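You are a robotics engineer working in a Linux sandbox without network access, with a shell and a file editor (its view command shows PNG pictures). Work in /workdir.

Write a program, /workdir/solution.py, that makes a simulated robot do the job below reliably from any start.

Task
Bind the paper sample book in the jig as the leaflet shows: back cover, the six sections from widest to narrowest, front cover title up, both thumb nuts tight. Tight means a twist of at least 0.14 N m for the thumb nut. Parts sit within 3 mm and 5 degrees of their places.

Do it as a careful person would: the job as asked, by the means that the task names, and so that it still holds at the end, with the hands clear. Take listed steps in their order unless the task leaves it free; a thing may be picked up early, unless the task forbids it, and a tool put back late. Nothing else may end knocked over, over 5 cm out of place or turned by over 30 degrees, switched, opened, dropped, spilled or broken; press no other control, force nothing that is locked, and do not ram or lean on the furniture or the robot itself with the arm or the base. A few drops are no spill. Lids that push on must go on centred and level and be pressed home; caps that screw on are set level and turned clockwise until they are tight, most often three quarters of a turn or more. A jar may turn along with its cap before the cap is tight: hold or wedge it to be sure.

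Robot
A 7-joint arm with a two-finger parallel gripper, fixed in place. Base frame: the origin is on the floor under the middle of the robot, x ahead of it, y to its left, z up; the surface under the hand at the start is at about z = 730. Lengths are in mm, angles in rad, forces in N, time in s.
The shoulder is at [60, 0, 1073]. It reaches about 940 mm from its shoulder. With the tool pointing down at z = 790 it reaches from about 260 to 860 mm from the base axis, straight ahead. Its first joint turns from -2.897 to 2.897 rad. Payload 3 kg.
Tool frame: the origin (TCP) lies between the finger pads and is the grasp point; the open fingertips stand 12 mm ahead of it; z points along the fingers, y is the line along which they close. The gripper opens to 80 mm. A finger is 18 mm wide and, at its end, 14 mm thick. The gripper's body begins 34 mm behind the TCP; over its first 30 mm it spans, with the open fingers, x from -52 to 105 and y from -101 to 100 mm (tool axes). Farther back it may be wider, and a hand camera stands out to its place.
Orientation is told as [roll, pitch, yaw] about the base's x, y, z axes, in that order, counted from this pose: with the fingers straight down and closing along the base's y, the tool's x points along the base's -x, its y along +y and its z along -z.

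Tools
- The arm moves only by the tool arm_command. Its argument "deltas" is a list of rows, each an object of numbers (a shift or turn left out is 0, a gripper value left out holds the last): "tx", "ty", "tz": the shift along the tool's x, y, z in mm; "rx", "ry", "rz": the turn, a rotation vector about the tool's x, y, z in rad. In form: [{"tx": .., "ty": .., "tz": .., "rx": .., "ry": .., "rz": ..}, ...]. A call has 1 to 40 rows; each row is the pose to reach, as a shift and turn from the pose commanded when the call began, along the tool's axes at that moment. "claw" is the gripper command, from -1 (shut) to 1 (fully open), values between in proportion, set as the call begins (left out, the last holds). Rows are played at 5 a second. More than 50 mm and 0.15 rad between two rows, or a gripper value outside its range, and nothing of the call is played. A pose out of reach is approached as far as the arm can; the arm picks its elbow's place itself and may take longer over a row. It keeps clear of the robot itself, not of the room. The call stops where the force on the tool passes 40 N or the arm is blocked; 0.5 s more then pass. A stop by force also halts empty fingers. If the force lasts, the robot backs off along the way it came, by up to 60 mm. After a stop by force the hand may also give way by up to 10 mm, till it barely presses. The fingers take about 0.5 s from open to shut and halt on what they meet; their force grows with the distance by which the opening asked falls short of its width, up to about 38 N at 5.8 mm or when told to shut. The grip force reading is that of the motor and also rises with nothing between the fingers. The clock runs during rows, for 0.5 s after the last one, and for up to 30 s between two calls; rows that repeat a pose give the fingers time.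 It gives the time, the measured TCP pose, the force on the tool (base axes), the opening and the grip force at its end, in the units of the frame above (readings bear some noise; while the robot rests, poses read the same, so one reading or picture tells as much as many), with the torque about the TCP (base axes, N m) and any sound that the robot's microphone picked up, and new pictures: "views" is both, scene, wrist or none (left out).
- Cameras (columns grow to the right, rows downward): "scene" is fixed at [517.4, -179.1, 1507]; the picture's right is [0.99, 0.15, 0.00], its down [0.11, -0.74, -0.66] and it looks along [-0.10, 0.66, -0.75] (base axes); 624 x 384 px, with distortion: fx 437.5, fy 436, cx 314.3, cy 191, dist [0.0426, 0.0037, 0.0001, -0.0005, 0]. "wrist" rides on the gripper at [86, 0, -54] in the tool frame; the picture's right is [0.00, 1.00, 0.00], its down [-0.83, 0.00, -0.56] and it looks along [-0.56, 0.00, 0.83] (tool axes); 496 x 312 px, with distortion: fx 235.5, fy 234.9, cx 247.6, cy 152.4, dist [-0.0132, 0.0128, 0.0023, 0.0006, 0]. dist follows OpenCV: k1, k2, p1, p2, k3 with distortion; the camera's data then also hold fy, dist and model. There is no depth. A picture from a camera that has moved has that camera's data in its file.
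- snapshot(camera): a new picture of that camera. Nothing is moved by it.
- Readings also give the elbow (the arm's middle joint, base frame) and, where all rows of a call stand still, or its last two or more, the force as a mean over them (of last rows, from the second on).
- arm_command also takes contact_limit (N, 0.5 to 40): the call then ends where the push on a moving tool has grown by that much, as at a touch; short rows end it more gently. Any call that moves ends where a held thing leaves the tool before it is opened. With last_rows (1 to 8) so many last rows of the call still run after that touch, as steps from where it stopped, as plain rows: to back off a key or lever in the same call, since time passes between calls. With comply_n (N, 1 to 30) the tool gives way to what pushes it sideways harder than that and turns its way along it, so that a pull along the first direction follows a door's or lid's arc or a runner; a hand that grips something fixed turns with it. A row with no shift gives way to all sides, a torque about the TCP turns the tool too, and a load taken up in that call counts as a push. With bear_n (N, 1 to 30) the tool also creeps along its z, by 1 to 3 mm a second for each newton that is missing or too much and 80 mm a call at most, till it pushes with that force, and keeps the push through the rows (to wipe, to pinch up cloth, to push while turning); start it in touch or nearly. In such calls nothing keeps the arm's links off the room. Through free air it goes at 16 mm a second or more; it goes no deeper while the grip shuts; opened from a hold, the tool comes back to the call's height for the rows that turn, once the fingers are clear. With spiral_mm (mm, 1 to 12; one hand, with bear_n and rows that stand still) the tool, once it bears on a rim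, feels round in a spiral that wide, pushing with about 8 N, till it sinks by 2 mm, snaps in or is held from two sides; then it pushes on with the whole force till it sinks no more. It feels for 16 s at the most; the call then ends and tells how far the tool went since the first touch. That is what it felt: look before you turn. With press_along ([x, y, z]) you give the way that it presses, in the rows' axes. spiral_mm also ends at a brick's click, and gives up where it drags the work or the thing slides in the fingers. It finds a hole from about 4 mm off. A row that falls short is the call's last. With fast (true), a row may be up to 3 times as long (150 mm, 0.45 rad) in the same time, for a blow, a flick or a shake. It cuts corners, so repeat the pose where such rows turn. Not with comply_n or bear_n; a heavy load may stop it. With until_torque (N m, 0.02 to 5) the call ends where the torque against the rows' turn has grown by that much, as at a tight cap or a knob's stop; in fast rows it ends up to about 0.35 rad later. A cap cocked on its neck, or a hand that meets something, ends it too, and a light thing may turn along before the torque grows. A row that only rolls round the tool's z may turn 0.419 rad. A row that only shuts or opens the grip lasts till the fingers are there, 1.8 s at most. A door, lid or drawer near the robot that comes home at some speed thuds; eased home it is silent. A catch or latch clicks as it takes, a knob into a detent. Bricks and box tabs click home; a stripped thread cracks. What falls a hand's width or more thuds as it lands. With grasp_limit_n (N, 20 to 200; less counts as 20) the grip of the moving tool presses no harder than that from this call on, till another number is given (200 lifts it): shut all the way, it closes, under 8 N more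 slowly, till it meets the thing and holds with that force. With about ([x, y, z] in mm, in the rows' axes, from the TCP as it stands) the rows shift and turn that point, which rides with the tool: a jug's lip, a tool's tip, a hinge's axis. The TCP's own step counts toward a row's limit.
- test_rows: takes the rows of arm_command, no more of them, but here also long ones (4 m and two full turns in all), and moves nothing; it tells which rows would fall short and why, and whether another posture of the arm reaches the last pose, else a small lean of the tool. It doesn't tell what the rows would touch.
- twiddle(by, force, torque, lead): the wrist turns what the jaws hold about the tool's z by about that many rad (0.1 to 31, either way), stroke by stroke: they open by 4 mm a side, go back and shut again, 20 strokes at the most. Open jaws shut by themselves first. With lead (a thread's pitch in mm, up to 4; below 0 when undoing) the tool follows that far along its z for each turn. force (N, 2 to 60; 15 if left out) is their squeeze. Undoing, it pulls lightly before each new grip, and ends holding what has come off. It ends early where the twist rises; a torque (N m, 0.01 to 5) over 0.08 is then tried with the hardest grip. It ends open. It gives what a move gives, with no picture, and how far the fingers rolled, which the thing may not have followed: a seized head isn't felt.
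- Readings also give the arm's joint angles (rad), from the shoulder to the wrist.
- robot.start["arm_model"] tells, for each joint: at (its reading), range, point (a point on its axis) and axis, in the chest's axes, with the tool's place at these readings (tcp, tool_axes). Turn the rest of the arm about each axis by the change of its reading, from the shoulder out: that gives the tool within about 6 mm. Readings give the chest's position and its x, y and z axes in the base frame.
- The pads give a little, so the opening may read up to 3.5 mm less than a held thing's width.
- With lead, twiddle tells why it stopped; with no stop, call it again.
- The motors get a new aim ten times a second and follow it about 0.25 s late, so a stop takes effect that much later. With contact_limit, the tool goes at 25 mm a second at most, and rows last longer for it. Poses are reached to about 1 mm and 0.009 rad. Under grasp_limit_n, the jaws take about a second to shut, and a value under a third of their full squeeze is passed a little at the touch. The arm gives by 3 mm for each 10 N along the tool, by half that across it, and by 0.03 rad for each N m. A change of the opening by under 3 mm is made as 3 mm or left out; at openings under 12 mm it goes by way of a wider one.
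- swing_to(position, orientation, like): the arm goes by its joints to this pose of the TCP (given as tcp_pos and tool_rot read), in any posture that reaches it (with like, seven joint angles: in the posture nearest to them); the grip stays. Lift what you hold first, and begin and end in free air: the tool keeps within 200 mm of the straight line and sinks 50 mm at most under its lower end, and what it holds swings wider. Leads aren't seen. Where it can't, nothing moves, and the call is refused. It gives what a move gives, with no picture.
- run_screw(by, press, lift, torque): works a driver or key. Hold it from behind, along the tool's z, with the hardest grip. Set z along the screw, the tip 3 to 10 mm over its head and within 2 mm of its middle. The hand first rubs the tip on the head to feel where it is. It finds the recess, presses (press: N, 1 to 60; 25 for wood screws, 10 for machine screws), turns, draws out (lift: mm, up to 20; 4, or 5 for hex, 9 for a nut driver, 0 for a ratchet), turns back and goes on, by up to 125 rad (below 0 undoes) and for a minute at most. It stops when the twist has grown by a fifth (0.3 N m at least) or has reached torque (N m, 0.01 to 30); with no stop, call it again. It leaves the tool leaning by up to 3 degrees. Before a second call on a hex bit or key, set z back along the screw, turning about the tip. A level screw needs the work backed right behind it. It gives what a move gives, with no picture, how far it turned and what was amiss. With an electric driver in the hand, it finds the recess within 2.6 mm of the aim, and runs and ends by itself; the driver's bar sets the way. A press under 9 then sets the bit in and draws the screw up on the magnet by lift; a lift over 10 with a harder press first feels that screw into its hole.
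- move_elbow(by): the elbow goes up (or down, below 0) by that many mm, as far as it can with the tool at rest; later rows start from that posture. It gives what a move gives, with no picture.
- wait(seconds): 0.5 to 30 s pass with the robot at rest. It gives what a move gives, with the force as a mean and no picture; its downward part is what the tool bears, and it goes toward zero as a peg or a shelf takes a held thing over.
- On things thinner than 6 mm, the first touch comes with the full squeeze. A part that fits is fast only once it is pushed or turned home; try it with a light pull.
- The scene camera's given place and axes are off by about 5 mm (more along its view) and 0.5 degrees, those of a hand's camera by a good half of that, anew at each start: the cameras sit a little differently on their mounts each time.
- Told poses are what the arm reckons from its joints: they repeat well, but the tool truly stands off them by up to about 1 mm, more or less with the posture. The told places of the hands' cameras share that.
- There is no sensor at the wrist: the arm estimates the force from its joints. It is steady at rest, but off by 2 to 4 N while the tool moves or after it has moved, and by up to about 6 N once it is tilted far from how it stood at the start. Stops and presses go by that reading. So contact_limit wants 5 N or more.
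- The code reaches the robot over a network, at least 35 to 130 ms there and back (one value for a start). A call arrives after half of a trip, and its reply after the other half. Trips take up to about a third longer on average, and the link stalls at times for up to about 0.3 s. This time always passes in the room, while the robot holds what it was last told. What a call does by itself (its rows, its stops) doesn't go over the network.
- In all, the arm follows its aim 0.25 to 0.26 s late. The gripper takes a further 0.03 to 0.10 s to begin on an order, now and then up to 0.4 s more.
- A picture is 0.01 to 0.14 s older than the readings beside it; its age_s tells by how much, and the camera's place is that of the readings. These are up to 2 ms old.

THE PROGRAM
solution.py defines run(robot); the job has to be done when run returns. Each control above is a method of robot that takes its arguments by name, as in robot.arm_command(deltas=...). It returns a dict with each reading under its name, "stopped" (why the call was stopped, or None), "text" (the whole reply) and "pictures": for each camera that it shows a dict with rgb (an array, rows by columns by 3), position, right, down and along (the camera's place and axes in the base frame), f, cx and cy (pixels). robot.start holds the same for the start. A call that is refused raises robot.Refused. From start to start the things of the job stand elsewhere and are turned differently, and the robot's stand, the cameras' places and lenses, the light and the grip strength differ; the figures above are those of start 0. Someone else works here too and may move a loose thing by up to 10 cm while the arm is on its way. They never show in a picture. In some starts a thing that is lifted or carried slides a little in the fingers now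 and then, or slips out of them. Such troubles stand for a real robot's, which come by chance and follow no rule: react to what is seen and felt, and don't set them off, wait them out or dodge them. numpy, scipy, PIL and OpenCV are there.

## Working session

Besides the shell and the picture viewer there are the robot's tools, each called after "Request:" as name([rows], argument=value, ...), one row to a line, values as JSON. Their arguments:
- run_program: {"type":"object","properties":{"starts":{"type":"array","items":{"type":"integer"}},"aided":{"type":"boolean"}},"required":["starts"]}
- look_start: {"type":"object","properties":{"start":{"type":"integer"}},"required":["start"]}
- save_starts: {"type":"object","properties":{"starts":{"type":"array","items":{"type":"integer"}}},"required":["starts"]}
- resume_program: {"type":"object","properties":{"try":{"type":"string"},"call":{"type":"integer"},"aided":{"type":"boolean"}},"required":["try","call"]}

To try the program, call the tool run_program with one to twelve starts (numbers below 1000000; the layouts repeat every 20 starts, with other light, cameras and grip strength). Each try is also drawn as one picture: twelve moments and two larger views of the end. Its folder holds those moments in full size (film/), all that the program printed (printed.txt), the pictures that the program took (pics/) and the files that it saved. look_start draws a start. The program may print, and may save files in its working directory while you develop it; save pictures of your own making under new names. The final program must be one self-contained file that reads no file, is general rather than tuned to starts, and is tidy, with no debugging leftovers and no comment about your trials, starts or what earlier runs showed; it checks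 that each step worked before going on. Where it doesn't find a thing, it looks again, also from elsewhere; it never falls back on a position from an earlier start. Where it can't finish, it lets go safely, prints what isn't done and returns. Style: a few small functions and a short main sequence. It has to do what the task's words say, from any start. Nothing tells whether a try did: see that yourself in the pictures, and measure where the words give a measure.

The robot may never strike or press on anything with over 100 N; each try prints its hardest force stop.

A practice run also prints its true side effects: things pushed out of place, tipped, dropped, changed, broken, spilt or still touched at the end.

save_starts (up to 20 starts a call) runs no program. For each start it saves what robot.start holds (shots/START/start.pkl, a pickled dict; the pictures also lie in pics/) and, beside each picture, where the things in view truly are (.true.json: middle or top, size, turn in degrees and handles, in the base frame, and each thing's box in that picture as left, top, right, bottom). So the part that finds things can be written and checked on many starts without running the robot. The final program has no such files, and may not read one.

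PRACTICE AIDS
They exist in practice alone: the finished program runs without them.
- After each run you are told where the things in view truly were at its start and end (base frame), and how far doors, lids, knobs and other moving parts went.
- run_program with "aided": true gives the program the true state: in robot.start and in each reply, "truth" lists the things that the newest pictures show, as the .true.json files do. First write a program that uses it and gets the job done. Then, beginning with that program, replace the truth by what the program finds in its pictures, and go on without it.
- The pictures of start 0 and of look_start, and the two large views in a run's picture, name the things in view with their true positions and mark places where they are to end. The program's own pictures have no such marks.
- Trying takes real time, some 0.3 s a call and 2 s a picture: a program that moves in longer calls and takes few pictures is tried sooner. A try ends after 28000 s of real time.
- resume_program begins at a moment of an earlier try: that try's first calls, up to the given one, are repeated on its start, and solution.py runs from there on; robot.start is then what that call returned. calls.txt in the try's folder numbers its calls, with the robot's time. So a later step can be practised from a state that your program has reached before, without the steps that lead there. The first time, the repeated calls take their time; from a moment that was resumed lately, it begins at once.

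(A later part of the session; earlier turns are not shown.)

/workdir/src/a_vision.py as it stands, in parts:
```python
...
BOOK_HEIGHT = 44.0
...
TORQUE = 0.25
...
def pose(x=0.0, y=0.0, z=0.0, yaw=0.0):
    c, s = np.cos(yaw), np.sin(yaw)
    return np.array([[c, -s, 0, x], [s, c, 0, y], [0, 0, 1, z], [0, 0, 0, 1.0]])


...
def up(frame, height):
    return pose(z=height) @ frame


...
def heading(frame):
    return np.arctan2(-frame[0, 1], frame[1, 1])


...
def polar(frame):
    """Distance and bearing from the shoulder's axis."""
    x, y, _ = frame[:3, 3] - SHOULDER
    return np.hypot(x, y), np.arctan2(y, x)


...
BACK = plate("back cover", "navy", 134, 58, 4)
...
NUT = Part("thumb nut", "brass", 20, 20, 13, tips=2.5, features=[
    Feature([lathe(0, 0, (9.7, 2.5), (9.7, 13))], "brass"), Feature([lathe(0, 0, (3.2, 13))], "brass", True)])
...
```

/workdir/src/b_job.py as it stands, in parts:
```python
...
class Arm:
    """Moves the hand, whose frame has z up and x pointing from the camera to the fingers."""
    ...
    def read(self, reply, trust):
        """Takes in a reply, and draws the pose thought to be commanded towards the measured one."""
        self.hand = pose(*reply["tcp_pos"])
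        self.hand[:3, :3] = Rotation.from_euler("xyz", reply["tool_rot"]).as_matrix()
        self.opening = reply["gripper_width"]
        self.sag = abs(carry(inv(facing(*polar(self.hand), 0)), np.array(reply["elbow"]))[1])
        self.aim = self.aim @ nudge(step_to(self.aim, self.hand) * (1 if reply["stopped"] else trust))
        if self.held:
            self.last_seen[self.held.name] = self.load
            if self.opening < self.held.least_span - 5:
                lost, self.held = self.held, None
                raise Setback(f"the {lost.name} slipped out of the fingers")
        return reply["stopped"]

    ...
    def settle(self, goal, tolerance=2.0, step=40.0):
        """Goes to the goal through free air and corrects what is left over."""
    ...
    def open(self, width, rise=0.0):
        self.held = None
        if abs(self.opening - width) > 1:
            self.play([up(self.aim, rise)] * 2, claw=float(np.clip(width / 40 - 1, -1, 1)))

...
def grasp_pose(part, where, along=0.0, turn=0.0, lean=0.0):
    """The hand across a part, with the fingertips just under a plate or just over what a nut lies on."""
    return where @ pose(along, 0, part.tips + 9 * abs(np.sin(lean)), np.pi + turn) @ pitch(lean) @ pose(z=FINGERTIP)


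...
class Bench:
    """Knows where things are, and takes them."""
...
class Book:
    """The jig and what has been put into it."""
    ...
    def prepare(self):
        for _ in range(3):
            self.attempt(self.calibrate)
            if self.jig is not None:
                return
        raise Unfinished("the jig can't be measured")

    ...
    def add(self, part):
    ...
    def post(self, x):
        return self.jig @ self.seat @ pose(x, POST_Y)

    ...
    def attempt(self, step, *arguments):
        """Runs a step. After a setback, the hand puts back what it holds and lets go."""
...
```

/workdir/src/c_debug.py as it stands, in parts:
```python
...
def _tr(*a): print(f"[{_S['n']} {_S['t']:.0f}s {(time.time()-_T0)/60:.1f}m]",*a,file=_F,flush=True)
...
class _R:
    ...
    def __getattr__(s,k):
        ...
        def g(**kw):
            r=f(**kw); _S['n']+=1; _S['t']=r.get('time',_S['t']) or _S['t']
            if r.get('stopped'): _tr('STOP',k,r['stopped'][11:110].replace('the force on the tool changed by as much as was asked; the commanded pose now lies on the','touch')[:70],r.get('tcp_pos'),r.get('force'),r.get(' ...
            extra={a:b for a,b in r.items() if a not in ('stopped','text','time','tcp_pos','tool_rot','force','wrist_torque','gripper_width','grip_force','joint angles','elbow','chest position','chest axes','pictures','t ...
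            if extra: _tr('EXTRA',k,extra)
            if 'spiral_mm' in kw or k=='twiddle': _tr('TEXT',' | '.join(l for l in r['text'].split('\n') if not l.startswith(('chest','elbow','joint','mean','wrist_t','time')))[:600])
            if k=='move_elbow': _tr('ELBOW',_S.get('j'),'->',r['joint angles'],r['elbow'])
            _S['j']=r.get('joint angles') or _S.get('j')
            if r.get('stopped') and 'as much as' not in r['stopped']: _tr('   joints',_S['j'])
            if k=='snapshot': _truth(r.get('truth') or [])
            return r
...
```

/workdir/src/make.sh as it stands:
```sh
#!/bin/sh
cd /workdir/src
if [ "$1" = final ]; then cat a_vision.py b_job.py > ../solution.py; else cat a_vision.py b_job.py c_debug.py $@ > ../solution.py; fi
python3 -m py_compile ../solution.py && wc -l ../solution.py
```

```bash
cd /workdir/runs; for d in 019_*; do echo == $d; awk '/fasten/{f=1} /CHECK/{f=0} f' $d/trace.txt | grep -E "TEXT|fasten|retighten|TRUE thumb" | sed -E 's/tcp_pos/p/; s/tool_rot/r/; s/gripper_width/w/; s/grip_force/gf/' | cut -c1-330 | head -30; done | cut -c1-300
```

```text
== 019_start115
[445 585s 44.6m] fasten -40.0
[463 610s 46.1m]     TRUE thumb nut (342.0, 562.0, 818.0) -89.0 0
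[469 614s 46.5m]     TRUE thumb nut (342.0, 562.0, 807.0) -89.0 0
[475 618s 46.9m]     TRUE thumb nut (253.0, 642.0, 745.0) -59.0 0
[478 663s 54.1m] TEXT p: [341.9, 562.0, 806.2] | r: [0.007, -0.005, 0.063] | force: [0.7, 0.0, 0.4] | w: 31.4 | gf: 0.1 | fingers rolled: 12.008 | strokes: 5
[480 711s 60.2m] TEXT p: [341.5, 560.8, 803.3] | r: [0.004, 0.007, 0.625] | force: [1.7, -0.7, -0.1] | w: 31.0 | gf: 0.1 | fingers rolled: 12.008 | strokes: 5
[482 760s 67.4m] TEXT p: [342.9, 562.4, 800.7] | r: [0.002, 0.001, 1.183] | force: [0.3, -1.0, 0.7] | w: 30.7 | gf: 0.1 | fingers rolled: 12.008 | strokes: 6
[484 802s 72.6m] TEXT p: [342.7, 561.4, 802.2] | r: [-0.002, -0.004, 2.311] | force: [-0.2, 0.4, 1.2] | w: 30.1 | gf: 0.1 | fingers rolled: 3.037 | strokes: 6 | stopped: the twist at the wrist rose to the torque asked for
[490 808s 72.8m]     TRUE thumb nut (342.0, 561.0, 794.0) -107.0 0
[494 812s 72.9m] fasten 40.0
[515 840s 74.1m]     TRUE thumb nut (254.0, 644.0, 747.0) -63.0 21
[551 929s 77.8m]     TRUE thumb nut (256.0, 641.0, 745.0) -65.0 0
[573 955s 79.0m]     TRUE thumb nut (419.0, 584.0, 818.0) -31.0 0
[573 955s 79.0m]     TRUE thumb nut (342.0, 561.0, 794.0) -107.0 0
[578 958s 79.3m]     TRUE thumb nut (419.0, 584.0, 806.0) -31.0 0
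[581 1004s 84.2m] TEXT p: [418.9, 583.6, 807.2] | r: [0.002, 0.014, 0.072] | force: [1.5, -0.7, 0.4] | w: 29.8 | gf: 0.1 | fingers rolled: 12.008 | strokes: 5
[583 1051s 88.7m] TEXT p: [419.2, 583.7, 805.2] | r: [0.004, 0.011, 0.628] | force: [1.0, -0.2, 0.9] | w: 29.8 | gf: 0.1 | fingers rolled: 12.008 | strokes: 5
[585 1099s 93.2m] TEXT p: [419.0, 583.8, 804.3] | r: [0.0, 0.011, 1.185] | force: [1.7, -0.9, 2.0] | w: 29.8 | gf: 0.1 | fingers rolled: 12.008 | strokes: 6
[587 1133s 96.7m] TEXT p: [419.7, 583.8, 803.2] | r: [0.0, -0.005, 1.541] | force: [0.7, 0.1, 0.0] | w: 30.4 | gf: 0.1 | fingers rolled: 2.793 | strokes: 5 | stopped: the twist at the wrist rose to the torque asked for
[592 1140s 96.9m]     TRUE thumb nut (419.0, 583.0, 794.0) -55.0 0
== 019_start119
[448 569s 45.3m] fasten -40.0
[466 591s 46.7m]     TRUE thumb nut (418.0, 562.0, 818.0) -42.0 0
[470 594s 46.9m]     TRUE thumb nut (418.0, 561.0, 806.0) -42.0 0
[474 597s 47.2m]     TRUE thumb nut (263.0, 644.0, 745.0) -142.0 0
[485 647s 54.6m] TEXT p: [417.6, 561.1, 808.0] | r: [0.01, 0.006, 0.031] | force: [-1.7, 0.9, 0.0] | w: 30.6 | gf: 0.1 | fingers rolled: 12.008 | strokes: 5
[488 694s 60.4m] TEXT p: [419.5, 561.3, 806.9] | r: [-0.005, 0.007, 0.581] | force: [-0.3, 0.6, 1.3] | w: 29.6 | gf: 0.0 | fingers rolled: 12.008 | strokes: 5
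[492 743s 66.4m] TEXT p: [419.0, 561.1, 806.2] | r: [0.0, 0.012, 1.129] | force: [-1.2, -0.1, 0.7] | w: 29.6 | gf: 0.1 | fingers rolled: 12.008 | strokes: 6
[494 769s 69.1m] TEXT p: [418.5, 560.7, 806.1] | r: [0.0, -0.003, 0.799] | force: [-0.8, 1.3, 1.2] | w: 30.3 | gf: 0.0 | fingers rolled: 2.775 | strokes: 4 | stopped: the twist at the wrist rose to the torque asked for
[499 774s 69.2m]     TRUE thumb nut (419.0, 561.0, 794.0) -50.0 0
[502 777s 69.3m] fasten 40.0
[540 836s 71.8m]     TRUE thumb nut (377.0, 493.0, 819.0) -155.0 0
[543 838s 71.9m]     TRUE thumb nut (378.0, 492.0, 807.0) -155.0 0
[545 882s 76.2m] TEXT p: [377.8, 492.5, 807.0] | r: [-0.004, 0.003, 0.023] | force: [-0.1, 1.1, 0.1] | w: 31.3 | gf: 0.1 | fingers rolled: 12.008 | strokes: 5
[548 930s 80.8m] TEXT p: [377.5, 491.4, 805.3] | r: [0.005, -0.005, 0.578] | force: [-0.3, 0.2, 1.3] | w: 30.6 | gf: 0.1 | fingers rolled: 12.008 | strokes: 5
[550 977s 85.5m] TEXT p: [377.8, 492.3, 802.9] | r: [-0.005, 0.011, 1.138] | force: [-1.1, 1.2, 1.2] | w: 29.6 | gf: 0.0 | fingers rolled: 12.008 | strokes: 6
[552 1028s 90.4m] TEXT p: [378.1, 492.0, 802.4] | r: [-0.009, 0.005, 1.702] | force: [-0.2, 0.8, 0.6] | w: 30.3 | gf: 0.1 | fingers rolled: 12.008 | strokes: 6
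[554 1072s 94.9m] TEXT p: [377.7, 492.0, 803.0] | r: [-0.001, 0.002, -0.885] | force: [-0.9, 1.1, 0.1] | w: 30.9 | gf: 0.0 | fingers rolled: 12.008 | strokes: 5
[556 1123s 98.9m] TEXT p: [376.7, 492.9, 803.6] | r: [-0.012, 0.012, -0.323] | force: [-0.5, -0.3, 1.3] | w: 30.9 | gf: 0.1 | fingers rolled: 12.008 | strokes: 5
[562 1130s 99.1m]     TRUE thumb nut (377.0, 493.0, 794.0) -165.0 0
[562 1130s 99.1m]     TRUE thumb nut (418.0, 562.0, 794.0) -50.0 0
[565 1132s 99.2m] retighten
[571 1191s 104.8m] TEXT p: [377.1, 491.8, 802.1] | r: [-0.003, 0.01, 1.592] | force: [-0.7, 1.3, 1.2] | w: 30.9 | gf: 0.1 | fingers rolled: 12.008 | strokes: 6
[574 1246s 110.0m] TEXT p: [377.4, 492.4, 802.3] | r: [0.0, -0.002, -0.974] | force: [-0.7, 1.1, 0.6] | w: 30.9 | gf: 0.0 | fingers rolled: 12.008 | strokes: 7
[576 1300s 114.9m] TEXT p: [377.2, 492.4, 802.1] | r: [0.003, -0.009, -0.408] | force: [-0.6, 0.8, 1.4] | w: 30.6 | gf: 0.1 | fingers rolled: 12.008 | strokes: 5
[578 1352s 119.5m] TEXT p: [376.8, 492.3, 802.5] | r: [0.007, 0.005, 0.161] | force: [-1.0, 0.6, 1.1] | w: 29.9 | gf: 0.0 | fingers rolled: 12.008 | strokes: 5
[580 1406s 124.2m] TEXT p: [376.7, 492.5, 802.6] | r: [-0.005, 0.009, 0.719] | force: [0.2, 0.6, 1.0] | w: 29.6 | gf: 0.2 | fingers rolled: 12.008 | strokes: 6
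[582 1462s 129.6m] TEXT p: [378.0, 492.2, 803.2] | r: [-0.007, 0.006, 1.295] | force: [-0.7, 0.6, -0.4] | w: 29.9 | gf: 0.2 | fingers rolled: 12.008 | strokes: 6
[588 1466s 129.8m]     TRUE thumb nut (377.0, 493.0, 794.0) -173.0 0
[591 1469s 129.9m] retighten
[596 1502s 132.8m] TEXT p: [377.3, 492.9, 802.3] | r: [0.0, 0.009, -0.105] | force: [-0.1, 1.3, 1.4] | w: 31.3 | gf: 0.1 | fingers rolled: 3.578 | strokes: 4 | stopped: the twist at the wrist rose to the torque asked for
== 019_start120
[441 581s 42.8m] fasten -40.0
[459 604s 44.4m]     TRUE thumb nut (393.0, 548.0, 818.0) -40.0 0
[464 608s 44.7m]     TRUE thumb nut (393.0, 547.0, 807.0) -40.0 0
[467 653s 52.1m] TEXT p: [393.6, 547.1, 806.7] | r: [-0.003, 0.004, -1.131] | force: [0.7, 2.4, 0.9] | w: 31.2 | gf: 0.0 | fingers rolled: 12.008 | strokes: 5
[472 703s 58.5m] TEXT p: [392.8, 547.7, 805.8] | r: [0.0, 0.007, -0.581] | force: [-0.4, 0.6, 1.0] | w: 30.8 | gf: 0.1 | fingers rolled: 12.008 | strokes: 5
[474 751s 65.1m] TEXT p: [393.7, 547.5, 804.7] | r: [-0.004, -0.004, -0.023] | force: [1.1, 2.4, 0.5] | w: 29.6 | gf: 0.0 | fingers rolled: 12.008 | strokes: 5
[477 778s 68.1m] TEXT p: [393.5, 547.6, 803.8] | r: [0.0, 0.009, 0.243] | force: [1.6, 2.2, 1.5] | w: 30.4 | gf: 0.1 | fingers rolled: 2.897 | strokes: 3 | stopped: the twist at the wrist rose to the torque asked for
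[482 785s 68.3m]     TRUE thumb nut (269.0, 593.0, 745.0) -45.0 0
[482 785s 68.3m]     TRUE thumb nut (394.0, 548.0, 794.0) -55.0 0
[485 787s 68.4m] fasten 40.0
[504 811s 69.4m]     TRUE thumb nut (442.0, 485.0, 818.0) -78.0 0
[507 813s 69.5m]     TRUE thumb nut (443.0, 484.0, 806.0) -78.0 0
[516 863s 74.6m] TEXT p: [443.3, 484.8, 806.8] | r: [-0.004, -0.014, -1.129] | force: [1.1, 2.8, 0.5] | w: 31.2 | gf: 0.0 | fingers rolled: 12.008 | strokes: 5
[518 912s 78.9m] TEXT p: [442.9, 484.5, 806.1] | r: [0.0, -0.009, -0.572] | force: [1.4, 2.3, -0.1] | w: 31.2 | gf: 0.1 | fingers rolled: 12.008 | strokes: 5
[520 959s 83.5m] TEXT p: [443.1, 484.2, 805.7] | r: [-0.002, 0.009, -0.016] | force: [0.2, 1.0, -1.4] | w: 30.4 | gf: 0.1 | fingers rolled: 12.008 | strokes: 5
[522 985s 86.4m] TEXT p: [443.0, 484.6, 805.3] | r: [-0.003, -0.005, 0.204] | force: [1.0, 1.5, -0.4] | w: 30.4 | gf: 0.0 | fingers rolled: 3.037 | strokes: 3 | stopped: the twist at the wrist rose to the torque asked for
[527 992s 86.7m]     TRUE thumb nut (443.0, 485.0, 794.0) -94.0 0
[527 992s 86.7m]     TRUE thumb nut (393.0, 547.0, 794.0) -55.0 0
== 019_start127
[425 580s 43.3m] fasten -40.0
[443 602s 44.8m]     TRUE thumb nut (480.0, 580.0, 818.0) -43.0 0
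[449 607s 45.2m]     TRUE thumb nut (480.0, 579.0, 806.0) -43.0 0
[452 653s 52.7m] TEXT p: [480.5, 579.1, 806.4] | r: [-0.001, -0.005, -1.003] | force: [0.2, 1.2, -0.2] | w: 31.2 | gf: 0.0 | fingers rolled: 12.008 | strokes: 5
[454 700s 58.3m] TEXT p: [482.0, 580.1, 805.2] | r: [0.002, 0.017, -0.438] | force: [-0.3, 0.3, 0.5] | w: 30.8 | gf: 0.1 | fingers rolled: 12.008 | strokes: 5
[456 747s 64.7m] TEXT p: [480.9, 579.6, 802.1] | r: [-0.007, 0.005, 0.128] | force: [0.7, -0.2, 1.8] | w: 30.8 | gf: 0.0 | fingers rolled: 12.008 | strokes: 5
[458 781s 68.2m] TEXT p: [480.3, 580.5, 802.8] | r: [0.005, 0.002, 2.149] | force: [0.4, 1.0, -0.2] | w: 30.4 | gf: 0.0 | fingers rolled: 1.868 | strokes: 4 | stopped: the twist at the wrist rose to the torque asked for
[463 785s 68.4m]     TRUE thumb nut (386.0, 643.0, 745.0) -37.0 0
[463 785s 68.4m]     TRUE thumb nut (481.0, 579.0, 794.0) -57.0 0
[466 788s 68.5m] fasten 40.0
[485 814s 69.5m]     TRUE thumb nut (538.0, 524.0, 817.0) -54.0 0
[491 818s 69.8m]     TRUE thumb nut (538.0, 523.0, 807.0) -54.0 0
[507 872s 75.4m] TEXT p: [537.7, 524.0, 807.0] | r: [-0.01, 0.0, -1.004] | force: [-0.3, 2.5, -0.3] | w: 29.6 | gf: 0.1 | fingers rolled: 12.008 | strokes: 5
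[509 920s 79.8m] TEXT p: [537.3, 523.8, 805.3] | r: [0.004, 0.0, -0.441] | force: [0.6, 2.0, -0.2] | w: 29.6 | gf: 0.1 | fingers rolled: 12.008 | strokes: 5
[511 966s 84.4m] TEXT p: [537.3, 523.6, 803.2] | r: [0.005, 0.017, 0.124] | force: [-0.3, 1.7, 0.3] | w: 29.6 | gf: 0.0 | fingers rolled: 12.008 | strokes: 5
[513 1000s 87.8m] TEXT p: [537.4, 524.3, 803.3] | r: [0.005, -0.004, 1.868] | force: [0.2, 0.5, -0.1] | w: 30.4 | gf: 0.0 | fingers rolled: 2.339 | strokes: 4 | stopped: the twist at the wrist rose to the torque asked for
[518 1005s 88.0m]     TRUE thumb nut (537.0, 524.0, 794.0) -73.0 0
[518 1005s 88.0m]     TRUE thumb nut (480.0, 580.0, 794.0) -57.0 0
```

```bash
cd /workdir/runs; grep -h "EXTRA twiddle" 019_start127/trace.txt | cut -c1-420 | head -12; grep -h "STOP twiddle" 019_*/trace.txt | cut -c1-200
```

```text
[452 653s 52.7m] EXTRA twiddle {'fingers rolled': 12.008, 'strokes': 5}
[454 700s 58.3m] EXTRA twiddle {'fingers rolled': 12.008, 'strokes': 5}
[456 747s 64.7m] EXTRA twiddle {'fingers rolled': 12.008, 'strokes': 5}
[458 781s 68.2m] EXTRA twiddle {'fingers rolled': 1.868, 'strokes': 4}
[507 872s 75.4m] EXTRA twiddle {'fingers rolled': 12.008, 'strokes': 5}
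[509 920s 79.8m] EXTRA twiddle {'fingers rolled': 12.008, 'strokes': 5}
[511 966s 84.4m] EXTRA twiddle {'fingers rolled': 12.008, 'strokes': 5}
[513 1000s 87.8m] EXTRA twiddle {'fingers rolled': 2.339, 'strokes': 4}
[484 802s 72.6m] STOP twiddle t the wrist rose to the torque asked for [342.7, 561.4, 802.2] [-0.2, 0.4, 1.2] 30.1
[587 1133s 96.7m] STOP twiddle t the wrist rose to the torque asked for [419.7, 583.8, 803.2] [0.7, 0.1, 0.0] 30.4
[494 769s 69.1m] STOP twiddle t the wrist rose to the torque asked for [418.5, 560.7, 806.1] [-0.8, 1.3, 1.2] 30.3
[596 1502s 132.8m] STOP twiddle t the wrist rose to the torque asked for [377.3, 492.9, 802.3] [-0.1, 1.3, 1.4] 31.3
[477 778s 68.1m] STOP twiddle t the wrist rose to the torque asked for [393.5, 547.6, 803.8] [1.6, 2.2, 1.5] 30.4
[522 985s 86.4m] STOP twiddle t the wrist rose to the torque asked for [443.0, 484.6, 805.3] [1.0, 1.5, -0.4] 30.4
[458 781s 68.2m] STOP twiddle t the wrist rose to the torque asked for [480.3, 580.5, 802.8] [0.4, 1.0, -0.2] 30.4
[513 1000s 87.8m] STOP twiddle t the wrist rose to the torque asked for [537.4, 524.3, 803.3] [0.2, 0.5, -0.1] 30.4
```

```bash
cd /workdir/src; cat > torque.py <<'E'
def _curve(s,post):
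    arm=s.arm; arm.held=None; R=arm.robot
    def yaw():
        T=R.snapshot(camera='wrist').get('truth') or []
        return [(t['yaw'],t['centre'][2]) for t in T if 'nut' in t['name'] and norm(post[:2,3]-t['centre'][:2])<12]+[t['yaw'] for t in T if 'jig' in t['name']]
    def torque(n): return np.mean([R.wait(seconds=0.5)['wrist_torque'][2] for _ in range(n)])
    _tr('CURVE start',yaw())
    for _ in range(3):
        st=arm.read(R.twiddle(by=12,force=30,torque=TORQUE,lead=1),1)
        lowest=grasp_pose(NUT,up(post,BOOK_HEIGHT))[2,3]
        arm.settle(pose(*post[:2,3],max(arm.hand[2,3],lowest),heading(arm.hand)),0.7)
        _tr('CURVE twiddled',st,yaw())
    arm.settle(pose(*post[:2,3],lowest+0.5,polar(post)[1]+np.pi/4+1.6),0.7)
    r=R.arm_command(deltas=[{}]*3,claw=-1.0,grasp_limit_n=200); _tr('CURVE grip',r['gripper_width'],r['grip_force'],yaw(),round(torque(8),3))
    r=R.arm_command(deltas=[{'rz':0.14*i,'tz':0.02*i} for i in range(1,11)]); _tr('CURVE',r['tool_rot'][2],yaw(),round(torque(8),3))
    for i in range(20):
        r=R.arm_command(deltas=[{'rz':0.035},{'rz':0.07}]); _tr('CURVE',r['tool_rot'][2],yaw(),round(torque(6),3),r['stopped'],r.get('sound'),r.get('sounds'))
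    arm.read(r,1); arm.open(32); _tr('CURVE open',yaw(),round(torque(8),3))
    return True
Book.tighten=_curve
def _run(robot):
    arm=Arm(robot); book=Book(arm,Bench(arm)); book.prepare(); book.add(BACK)
    for _ in range(4):
        if book.attempt(book.start_nut,-40): break
E
./make.sh torque.py
```

```text
1268 ../solution.py
```

Request:
run_program(starts=[119,115,127,120], aided=true)

```text
start 119: the program ran to its end; ended at 468 s after 320 calls; force stops 0; side effects: none; picture: runs/020_start119/film.png
truly, at the start (base frame, mm): binding jig middle [381.0, 537.0, 739.0], turned -121.0 degrees; back cover middle [108.0, 635.0, 775.0], turned -42.0 degrees; blue paper section middle [570.0, 372.0, 752.0], turned -55.0 degrees; green paper section middle [265.0, 810.0, 752.0], turned -42.0 degrees; yellow paper section middle [165.0, 698.0, 752.0], turned -42.0 degrees; orange paper section middle [450.0, 289.0, 752.0], turned -55.0 degrees; pink paper section middle [636.0, 418.0, 752.0], turned -55.0 degrees; red paper section middle [215.0, 753.0, 752.0], turned -42.0 degrees; front cover middle [507.0, 329.0, 751.0], turned -55.0 degrees; thumb nut middle [263.0, 644.0, 745.0], turned -142.0 degrees; thumb nut middle [471.0, 421.0, 745.0], turned -55.0 degrees; left paper board middle [201.0, 708.0, 739.0], turned -42.0 degrees; right paper board middle [530.0, 369.0, 739.0], turned -55.0 degrees
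truly, at the end (base frame, mm): binding jig middle [381.0, 537.0, 739.0], turned -121.0 degrees; back cover middle [381.0, 538.0, 770.0], turned -121.0 degrees; blue paper section middle [570.0, 372.0, 752.0], turned -55.0 degrees; yellow paper section middle [165.0, 698.0, 752.0], turned -42.0 degrees; orange paper section middle [450.0, 289.0, 752.0], turned -55.0 degrees; pink paper section middle [636.0, 418.0, 752.0], turned -55.0 degrees; front cover middle [507.0, 329.0, 751.0], turned -55.0 degrees; thumb nut middle [419.0, 561.0, 794.0], turned -156.0 degrees; thumb nut middle [471.0, 421.0, 745.0], turned -55.0 degrees; sample book leaflet middle [555.0, 739.0, 863.0], turned -45.0 degrees; right paper board middle [530.0, 369.0, 739.0], turned -55.0 degrees; left paper board middle [201.0, 708.0, 739.0], turned -42.0 degrees

start 115: the program ran to its end; ended at 467 s after 322 calls; force stops 0; side effects: none; picture: runs/020_start115/film.png
truly, at the start (base frame, mm): binding jig middle [386.0, 553.0, 739.0], turned -164.0 degrees; back cover middle [121.0, 675.0, 775.0], turned -59.0 degrees; blue paper section middle [578.0, 417.0, 752.0], turned -40.0 degrees; green paper section middle [322.0, 796.0, 752.0], turned -59.0 degrees; yellow paper section middle [194.0, 719.0, 752.0], turned -59.0 degrees; orange paper section middle [484.0, 305.0, 752.0], turned -40.0 degrees; pink paper section middle [629.0, 478.0, 752.0], turned -40.0 degrees; red paper section middle [257.0, 757.0, 752.0], turned -59.0 degrees; front cover middle [529.0, 359.0, 751.0], turned -40.0 degrees; thumb nut middle [253.0, 642.0, 745.0], turned -59.0 degrees; thumb nut middle [472.0, 460.0, 745.0], turned -147.0 degrees
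truly, at the end (base frame, mm): binding jig middle [386.0, 553.0, 739.0], turned -164.0 degrees; back cover middle [386.0, 553.0, 770.0], turned 16.0 degrees; blue paper section middle [578.0, 417.0, 752.0], turned -40.0 degrees; green paper section middle [322.0, 796.0, 752.0], turned -59.0 degrees; yellow paper section middle [194.0, 719.0, 752.0], turned -59.0 degrees; orange paper section middle [484.0, 305.0, 752.0], turned -40.0 degrees; pink paper section middle [629.0, 478.0, 752.0], turned -40.0 degrees; red paper section middle [257.0, 757.0, 752.0], turned -59.0 degrees; thumb nut middle [342.0, 561.0, 794.0], turned -27.0 degrees; thumb nut middle [472.0, 460.0, 745.0], turned -147.0 degrees; left paper board middle [231.0, 718.0, 739.0], turned -59.0 degrees; right paper board middle [541.0, 404.0, 739.0], turned -40.0 degrees; sample book leaflet middle [585.0, 767.0, 863.0], turned -44.0 degrees

start 127: the program ran to its end; ended at 481 s after 322 calls; force stops 0; side effects: none; picture: runs/020_start127/film.png
truly, at the start (base frame, mm): binding jig middle [495.0, 537.0, 739.0], turned -45.0 degrees; back cover middle [251.0, 623.0, 775.0], turned -37.0 degrees; blue paper section middle [694.0, 391.0, 752.0], turned -49.0 degrees; green paper section middle [391.0, 812.0, 752.0], turned -37.0 degrees; yellow paper section middle [302.0, 691.0, 752.0], turned -37.0 degrees; orange paper section middle [583.0, 295.0, 752.0], turned -49.0 degrees; pink paper section middle [754.0, 443.0, 752.0], turned -49.0 degrees; red paper section middle [346.0, 751.0, 752.0], turned -37.0 degrees; front cover middle [636.0, 341.0, 751.0], turned -49.0 degrees; thumb nut middle [386.0, 643.0, 745.0], turned -37.0 degrees; thumb nut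 middle [590.0, 428.0, 745.0], turned -49.0 degrees; right paper board middle [655.0, 383.0, 739.0], turned -49.0 degrees
truly, at the end (base frame, mm): binding jig middle [495.0, 537.0, 739.0], turned -45.0 degrees; back cover middle [495.0, 537.0, 770.0], turned -45.0 degrees; blue paper section middle [694.0, 391.0, 752.0], turned -49.0 degrees; green paper section middle [391.0, 811.0, 752.0], turned -37.0 degrees; yellow paper section middle [302.0, 691.0, 752.0], turned -37.0 degrees; orange paper section middle [583.0, 295.0, 752.0], turned -49.0 degrees; pink paper section middle [754.0, 443.0, 752.0], turned -49.0 degrees; red paper section middle [346.0, 751.0, 752.0], turned -37.0 degrees; front cover middle [636.0, 341.0, 751.0], turned -49.0 degrees; thumb nut middle [481.0, 580.0, 794.0], turned -55.0 degrees; thumb nut middle [590.0, 428.0, 745.0], turned -49.0 degrees; left paper board middle [336.0, 704.0, 739.0], turned -37.0 degrees; sample book leaflet middle [696.0, 739.0, 863.0], turned -45.0 degrees; right paper board middle [655.0, 383.0, 739.0], turned -49.0 degrees

start 120: the program ran to its end; ended at 529 s after 366 calls; force stops 1, the hardest at 40 N; side effects: none; picture: runs/020_start120/film.png
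truly, at the start (base frame, mm): binding jig middle [402.0, 504.0, 739.0], turned 128.0 degrees; back cover middle [134.0, 593.0, 775.0], turned -45.0 degrees; blue paper section middle [597.0, 322.0, 752.0], turned -39.0 degrees; green paper section middle [300.0, 759.0, 752.0], turned -45.0 degrees; yellow paper section middle [194.0, 653.0, 752.0], turned -45.0 degrees; orange paper section middle [505.0, 209.0, 752.0], turned -39.0 degrees; pink paper section middle [648.0, 384.0, 752.0], turned -39.0 degrees; red paper section middle [246.0, 706.0, 752.0], turned -45.0 degrees; front cover middle [549.0, 263.0, 751.0], turned -39.0 degrees; thumb nut middle [269.0, 593.0, 745.0], turned -45.0 degrees; thumb nut middle [489.0, 341.0, 745.0], turned -39.0 degrees; right paper board middle [560.0, 309.0, 739.0], turned -39.0 degrees; left paper board middle [230.0, 661.0, 739.0], turned -45.0 degrees; sample book leaflet middle [532.0, 739.0, 863.0], turned -47.0 degrees
truly, at the end (base frame, mm): binding jig middle [333.0, 457.0, 739.0], turned 123.0 degrees; back cover middle [332.0, 458.0, 770.0], turned -58.0 degrees; green paper section middle [300.0, 759.0, 752.0], turned -45.0 degrees; yellow paper section middle [194.0, 653.0, 752.0], turned -45.0 degrees; pink paper section middle [648.0, 384.0, 752.0], turned -39.0 degrees; red paper section middle [246.0, 706.0, 752.0], turned -45.0 degrees; front cover middle [549.0, 263.0, 751.0], turned -39.0 degrees; thumb nut middle [328.0, 502.0, 794.0], turned -84.0 degrees; left paper board middle [230.0, 661.0, 739.0], turned -45.0 degrees; sample book leaflet middle [532.0, 739.0, 863.0], turned -47.0 degrees; right paper board middle [560.0, 309.0, 739.0], turned -39.0 degrees
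Setback: the views of the jig don't agree
```

```bash
cd /workdir/runs; for d in 020_*; do echo == $d; grep -hE "CURVE|!!|sound" $d/trace.txt | sed -E 's/^[^]]*\] CURVE//; s/ None//g' | tr -d '()[]' | tr '\n' ';'; echo; done
```

```text
== 020_start115
 start -27.0, 800.0, -164.0; twiddled 3.0, 798.0, -164.0; twiddled 35.0, 796.0, -164.0; twiddled 67.0, 794.0, -164.0; grip 18.9 36.6 67.0, 795.0, -164.0 0.021; 2.095 -14.0, 794.0, -164.0 -0.015; 2.028 -18.0, 794.0, -164.0 0.082; 1.957 -22.0, 795.0, -164.0 0.095; 1.885 -26.0, 795.0, -164.0 0.11; 1.819 -27.0, 795.0, -164.0 0.132; 1.747 -27.0, 795.0, -164.0 0.105; 1.672 -27.0, 795.0, -164.0 0.135; 1.604 -27.0, 795.0, -164.0 -0.077; 1.534 -27.0, 794.0, -164.0 -0.043; 1.464 -27.0, 795.0, -164.0 -0.022; 1.398 -27.0, 795.0, -164.0 0.153; 1.335 -27.0, 795.0, -164.0 0.337; 1.262 -27.0, 795.0, -164.0 0.33; 1.189 -27.0, 795.0, -164.0 0.135; 1.117 -27.0, 794.0, -164.0 0.295; 1.044 -27.0, 794.0, -164.0 0.138; 0.975 -27.0, 794.0, -164.0 0.042; 0.902 -27.0, 794.0, -164.0 0.11; 0.834 -27.0, 795.0, -164.0 0.127; 0.768 -27.0, 795.0, -164.0 0.153; 0.705 -27.0, 795.0, -164.0 0.4; open -27.0, 794.0, -164.0 0.04;
== 020_start119
 start -155.0, 800.0, -121.0; twiddled -121.0, 798.0, -121.0; twiddled -86.0, 796.0, -121.0; twiddled -44.0, 795.0, -121.0; grip 19.0 22.8 -44.0, 795.0, -121.0 0.01; 1.986 -124.0, 794.0, -121.0 -0.024; 1.916 -128.0, 794.0, -121.0 -0.06; 1.852 -132.0, 794.0, -121.0 0.023; 1.78 -136.0, 794.0, -121.0 -0.018; 1.709 -140.0, 794.0, -121.0 0.15; 1.642 -143.0, 794.0, -121.0 0.15; 1.571 -143.0, 794.0, -121.0 0.133; 1.496 -143.0, 794.0, -121.0 0.082; 1.428 -143.0, 794.0, -121.0 -0.265; 1.354 -143.0, 794.0, -121.0 -0.07; 1.29 -143.0, 794.0, -121.0 -0.017; 1.222 -145.0, 794.0, -121.0 0.067; 1.154 -149.0, 794.0, -121.0 0.16; 1.079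 -152.0, 794.0, -121.0 0.173; 1.014 -156.0, 794.0, -121.0 0.165; 0.943 -156.0, 794.0, -121.0 0.228; 0.867 -156.0, 794.0, -121.0 -0.002; 0.801 -156.0, 794.0, -121.0 0.212; 0.732 -156.0, 794.0, -121.0 -0.162; 0.66 -156.0, 794.0, -121.0 -0.028; 0.59 -156.0, 794.0, -121.0 -0.04; open -156.0, 794.0, -121.0 -0.042;
== 020_start120
41 45s 1.7m   !! in calibrate the views of the jig don't agree; start -84.0, 800.0, 123.0; twiddled -59.0, 798.0, 123.0; twiddled -29.0, 796.0, 123.0; twiddled 2.0, 794.0, 123.0; grip 18.8 42.3 2.0, 795.0, 123.0 0.1; 2.072 -77.0, 794.0, 123.0 0.062; 2.007 -81.0, 795.0, 123.0 0.06; 1.93 -81.0, 794.0, 123.0 -0.097; 1.86 -81.0, 794.0, 123.0 -0.197; 1.791 -80.0, 794.0, 123.0 -0.133; 1.726 -82.0, 794.0, 123.0 -0.112; 1.656 -84.0, 795.0, 123.0 0.072; 1.595 -84.0, 795.0, 123.0 0.188; 1.522 -84.0, 795.0, 123.0 0.237; 1.45 -84.0, 795.0, 123.0 0.067; 1.374 -84.0, 795.0, 123.0 -0.042; 1.301 -84.0, 794.0, 123.0 0.057; 1.232 -84.0, 794.0, 123.0 -0.13; 1.157 -84.0, 794.0, 123.0 -0.287; 1.094 -84.0, 794.0, 123.0 0.048; 1.03 -84.0, 794.0, 123.0 0.132; 0.96 -84.0, 794.0, 123.0 0.19; 0.89 -84.0, 794.0, 123.0 0.375; 0.819 -84.0, 794.0, 123.0 0.43; 0.747 -84.0, 794.0, 123.0 0.197; 0.672 -84.0, 794.0, 123.0 0.13; open -84.0, 794.0, 123.0 0.008;
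== 020_start127
 start -55.0, 800.0, -45.0; twiddled -23.0, 798.0, -45.0; twiddled 10.0, 796.0, -45.0; twiddled 42.0, 795.0, -45.0; grip 18.6 33.9 42.0, 795.0, -45.0 -0.299; 1.931 -36.0, 794.0, -45.0 -0.289; 1.862 -39.0, 794.0, -45.0 -0.21; 1.798 -42.0, 794.0, -45.0 -0.273; 1.73 -46.0, 794.0, -45.0 -0.173; 1.658 -49.0, 795.0, -45.0 -0.11; 1.585 -53.0, 795.0, -45.0 -0.133; 1.522 -55.0, 795.0, -45.0 0.008; 1.452 -55.0, 795.0, -45.0 0.147; 1.377 -55.0, 795.0, -45.0 0.122; 1.311 -55.0, 795.0, -45.0 0.193; 1.239 -55.0, 794.0, -45.0 0.14; 1.166 -55.0, 794.0, -45.0 0.005; 1.098 -55.0, 794.0, -45.0 -0.12; 1.023 -55.0, 794.0, -45.0 -0.18; 0.96 -55.0, 794.0, -45.0 -0.23; 0.89 -55.0, 794.0, -45.0 0.097; 0.826 -55.0, 794.0, -45.0 0.06; 0.754 -55.0, 794.0, -45.0 0.087; 0.681 -55.0, 794.0, -45.0 -0.115; 0.609 -55.0, 794.0, -45.0 -0.302; 0.539 -55.0, 794.0, -45.0 -0.015; open -55.0, 794.0, -45.0 -0.135;
```

```bash
cd /workdir/runs; for d in 020_*; do echo == $d; awk '/take thumb/{f=1} /CURVE twiddled/{f=0} f' $d/trace.txt | grep -E "TRUE thumb|CURVE|-> lower 9.5|close_on" | cut -c1-120 | tail -5; done; grep -E "40 N|joints|calibrate|TRUE binding" 020_start120/trace.txt | cut -c1-200; sed -n 1,60p 020_start120/trace.txt | grep -E "fit jig|-> find" | cut -c1-150; awk '/fasten/{f=1} /TEXT/{f=0} f' 019_start115/trace.txt | grep -E "TRUE thumb|-> lower 9.5|close_on|STOP" | cut -c1-140 | head -12
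```

```text
== 020_start115
[121 151s 6.7m]   -> lower 9.5 0.5 left 3.7 z 808.6
[122 151s 6.8m]     TRUE thumb nut (342.0, 561.0, 800.0) -27.0 1
[122 151s 6.8m]     TRUE thumb nut (472.0, 460.0, 745.0) -147.0 0
[122 151s 6.8m] CURVE start [(-27.0, 800.0), -164.0]
[125 191s 8.9m]     TRUE thumb nut (342.0, 561.0, 798.0) 3.0 0
== 020_start119
[119 150s 6.4m]   -> lower 9.5 0.5 left 3.3 z 809.0
[120 150s 6.4m]     TRUE thumb nut (419.0, 562.0, 800.0) -155.0 0
[120 150s 6.4m]     TRUE thumb nut (471.0, 421.0, 745.0) -55.0 0
[120 150s 6.4m] CURVE start [(-155.0, 800.0), -121.0]
[123 189s 8.2m]     TRUE thumb nut (418.0, 562.0, 798.0) -121.0 0
== 020_start120
[165 204s 8.3m]   -> lower 9.5 0.5 left 4.0 z 809.4
[166 204s 8.3m]     TRUE thumb nut (328.0, 502.0, 800.0) -84.0 0
[166 204s 8.3m]     TRUE thumb nut (489.0, 341.0, 745.0) -39.0 0
[166 204s 8.3m] CURVE start [(-84.0, 800.0), 123.0]
[169 244s 10.3m]     TRUE thumb nut (328.0, 502.0, 798.0) -59.0 0
== 020_start127
[120 152s 6.7m]   -> lower 9.5 0.5 left 3.3 z 808.2
[121 152s 6.7m]     TRUE thumb nut (481.0, 579.0, 800.0) -55.0 0
[121 152s 6.7m]     TRUE thumb nut (590.0, 428.0, 745.0) -49.0 0
[121 152s 6.7m] CURVE start [(-55.0, 800.0), -45.0]
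[124 192s 8.8m]     TRUE thumb nut (480.0, 580.0, 798.0) -23.0 0
[0 0s 0.0m] calibrate
[16 18s 0.7m]     TRUE binding jig (333.0, 458.0, 739.0) 123.0 0
[41 45s 1.7m]   !! in calibrate the views of the jig don't agree
[41 45s 1.7m] calibrate
[96 119s 4.7m]   -> calibrate [0.26 -0.56 -1.90 r-0.12 p0.20 y-0.03]
[121 154s 6.1m] STOP arm_command row 10: the force on the tool passed its limit at 40 N (the readings a [332.1, 457.7, 756.5] [0.5, 1.7, 0.5] 57.2
[121 154s 6.1m]    joints [0.819, 0.569, 0.18, 2.238, -0.278, 0.346, -0.902]
[167 243s 10.3m] TEXT tcp_pos: [326.3, 501.6, 807.8] | tool_rot: [-0.003, 0.011, -0.452] | force: [1.0, 2.0, 0.4] | gripper_width: 30.4 | grip_force: 0.1 | stops so far: 1, the hardest at 40 N | finge
[170 291s 12.7m] TEXT tcp_pos: [328.1, 500.7, 806.2] | tool_rot: [0.0, 0.002, 0.101] | force: [0.4, 1.2, -0.4] | gripper_width: 29.6 | grip_force: 0.1 | stops so far: 1, the hardest at 40 N | fingers 
[173 340s 15.3m] TEXT tcp_pos: [327.9, 501.7, 805.8] | tool_rot: [0.002, 0.005, 0.656] | force: [1.0, 0.9, -0.4] | gripper_width: 29.6 | grip_force: 0.1 | stops so far: 1, the hardest at 40 N | finger
[9 10s 0.4m]   -> find jig  [404.03 504.45 742.28 r0.02 p0.25 y127.70]
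[41 45s 1.6m]   fit jig [401.21 503.41 744.00 r0.12 p-0.19 y128.54] d [ 0.9   2.87 -0.    0.12 -0.19  0.84] [0.3]
[41 45s 1.7m]   fit jig [400.92 503.46 744.00 r0.07 p-0.21 y128.68] d [ 0.22  0.19 -0.    0.07 -0.21  0.14] [0.29]
[51 63s 2.4m]   -> find jig  [334.10 458.38 742.31 r-0.03 p0.20 y122.38]
[85 100s 3.9m]   fit jig [332.66 457.84 743.98 r0.01 p-0.01 y122.49] d [ 0.32  1.5  -0.02  0.01 -0.01  0.12] [0.98]
[85 100s 3.9m]   fit jig [332.66 457.84 743.98 r0.01 p-0.01 y122.50] d [-0.    0.   -0.02  0.01 -0.01  0.  ] [0.98]
[102 127s 5.0m]   -> find back cover  [133.73 593.35 748.99 r-0.07 p0.05 y-45.14]
[116 148s 5.8m]   fit jig [332.71 457.81 744.05 r-0.00 p-0.00 y-57.48] d [ 0.05  0.02  0.05 -0.   -0.    0.02] [0.98]
[120 151s 6.0m]   fit jig [332.63 457.77 744.22 r0.01 p0.00 y-57.52] d [-0.01 -0.09  0.22  0.01  0.   -0.04] [0.98]
[459 605s 45.7m]   -> close_on thumb nut 19.2 [0.03 0.00 -14.90 r-0.20 p0.21 y-135.10]
[463 610s 46.1m]     TRUE thumb nut (342.0, 562.0, 818.0) -89.0 0
[469 614s 46.5m]     TRUE thumb nut (342.0, 562.0, 807.0) -89.0 0
[475 618s 46.9m]     TRUE thumb nut (253.0, 642.0, 745.0) -59.0 0
[476 622s 47.7m] STOP arm_command row 18: touch r [343.0, 561.9, 808.9] [2.1, -0.4, 0.9] 19.2
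[477 624s 48.1m] STOP arm_command row 7: touch ro [343.0, 561.8, 808.9] [2.1, -0.6, 1.0] 19.2
[477 624s 48.1m]   -> lower 9.5 0.5 left 3.9 z 808.9
[509 831s 73.7m]   -> close_on thumb nut 19.2 [-0.72 0.00 -14.80 r-0.23 p-0.29 y-89.86]
[510 832s 73.8m] STOP arm_command row 4: the held thing left the tool; the commanded pose is now the mea [252.3, 643.4, 822.1] [1.2, -0.6, 0
[515 840s 74.1m]     TRUE thumb nut (254.0, 644.0, 747.0) -63.0 21
[544 918s 77.4m] STOP arm_command row 9: touch ro [256.7, 646.9, 758.2] [1.1, 0.1, -0.3] 32.0
[545 919s 77.4m] STOP arm_command row 2: touch ro [256.9, 646.9, 758.2] [1.2, 0.2, 0.0] 32.0
```

```bash
cd /workdir/src; ls -la . old; cat make.sh; wc -l a_vision.py b_job.py
```

```text
.:
total 108
drwxr-xr-x  3 agent agent  4096 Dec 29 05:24 .
drwxr-xr-x 10 agent agent  4096 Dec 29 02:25 ..
-rw-r--r--  1 agent agent 23427 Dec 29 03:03 a_vision.py
-rw-r--r--  1 agent agent 32220 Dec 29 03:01 b_job.py
-rw-r--r--  1 agent agent  4638 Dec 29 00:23 c_debug.py
-rw-r--r--  1 agent agent  1223 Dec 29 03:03 check.py
-rw-r--r--  1 agent agent  1059 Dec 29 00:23 drops.py
-rwxr-xr-x  1 agent agent   221 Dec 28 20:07 make.sh
-rw-r--r--  1 agent agent  1231 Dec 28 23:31 nuttest.py
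-rw-r--r--  1 agent agent   553 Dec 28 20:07 offs.py
drwxr-xr-x  2 agent agent  4096 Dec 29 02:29 old
-rw-r--r--  1 agent agent   282 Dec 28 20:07 quick.py
-rw-r--r--  1 agent agent   869 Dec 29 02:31 survey.py
-rw-r--r--  1 agent agent  1506 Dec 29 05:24 torque.py

old:
total 264
drwxr-xr-x 2 agent agent  4096 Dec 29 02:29 .
drwxr-xr-x 3 agent agent  4096 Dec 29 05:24 ..
-rw-r--r-- 1 agent agent 19689 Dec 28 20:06 a_012.py
-rw-r--r-- 1 agent agent 20061 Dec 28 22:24 a_013.py
-rw-r--r-- 1 agent agent 20414 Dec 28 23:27 a_014.py
-rw-r--r-- 1 agent agent 21939 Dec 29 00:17 a_015.py
-rw-r--r-- 1 agent agent 22644 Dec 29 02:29 a_016.py
-rw-r--r-- 1 agent agent 20542 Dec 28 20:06 b_012.py
-rw-r--r-- 1 agent agent 23250 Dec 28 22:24 b_013.py
-rw-r--r-- 1 agent agent 28097 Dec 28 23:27 b_014.py
-rw-r--r-- 1 agent agent 30062 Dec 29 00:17 b_015.py
-rw-r--r-- 1 agent agent 30637 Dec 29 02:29 b_016.py
-rw-r--r-- 1 agent agent  3627 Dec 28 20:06 c_012.py
-rw-r--r-- 1 agent agent  3883 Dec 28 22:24 c_013.py
#!/bin/sh
cd /workdir/src
if [ "$1" = final ]; then cat a_vision.py b_job.py > ../solution.py; else cat a_vision.py b_job.py c_debug.py $@ > ../solution.py; fi
python3 -m py_compile ../solution.py && wc -l ../solution.py
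  517 a_vision.py
  648 b_job.py
 1165 total
```

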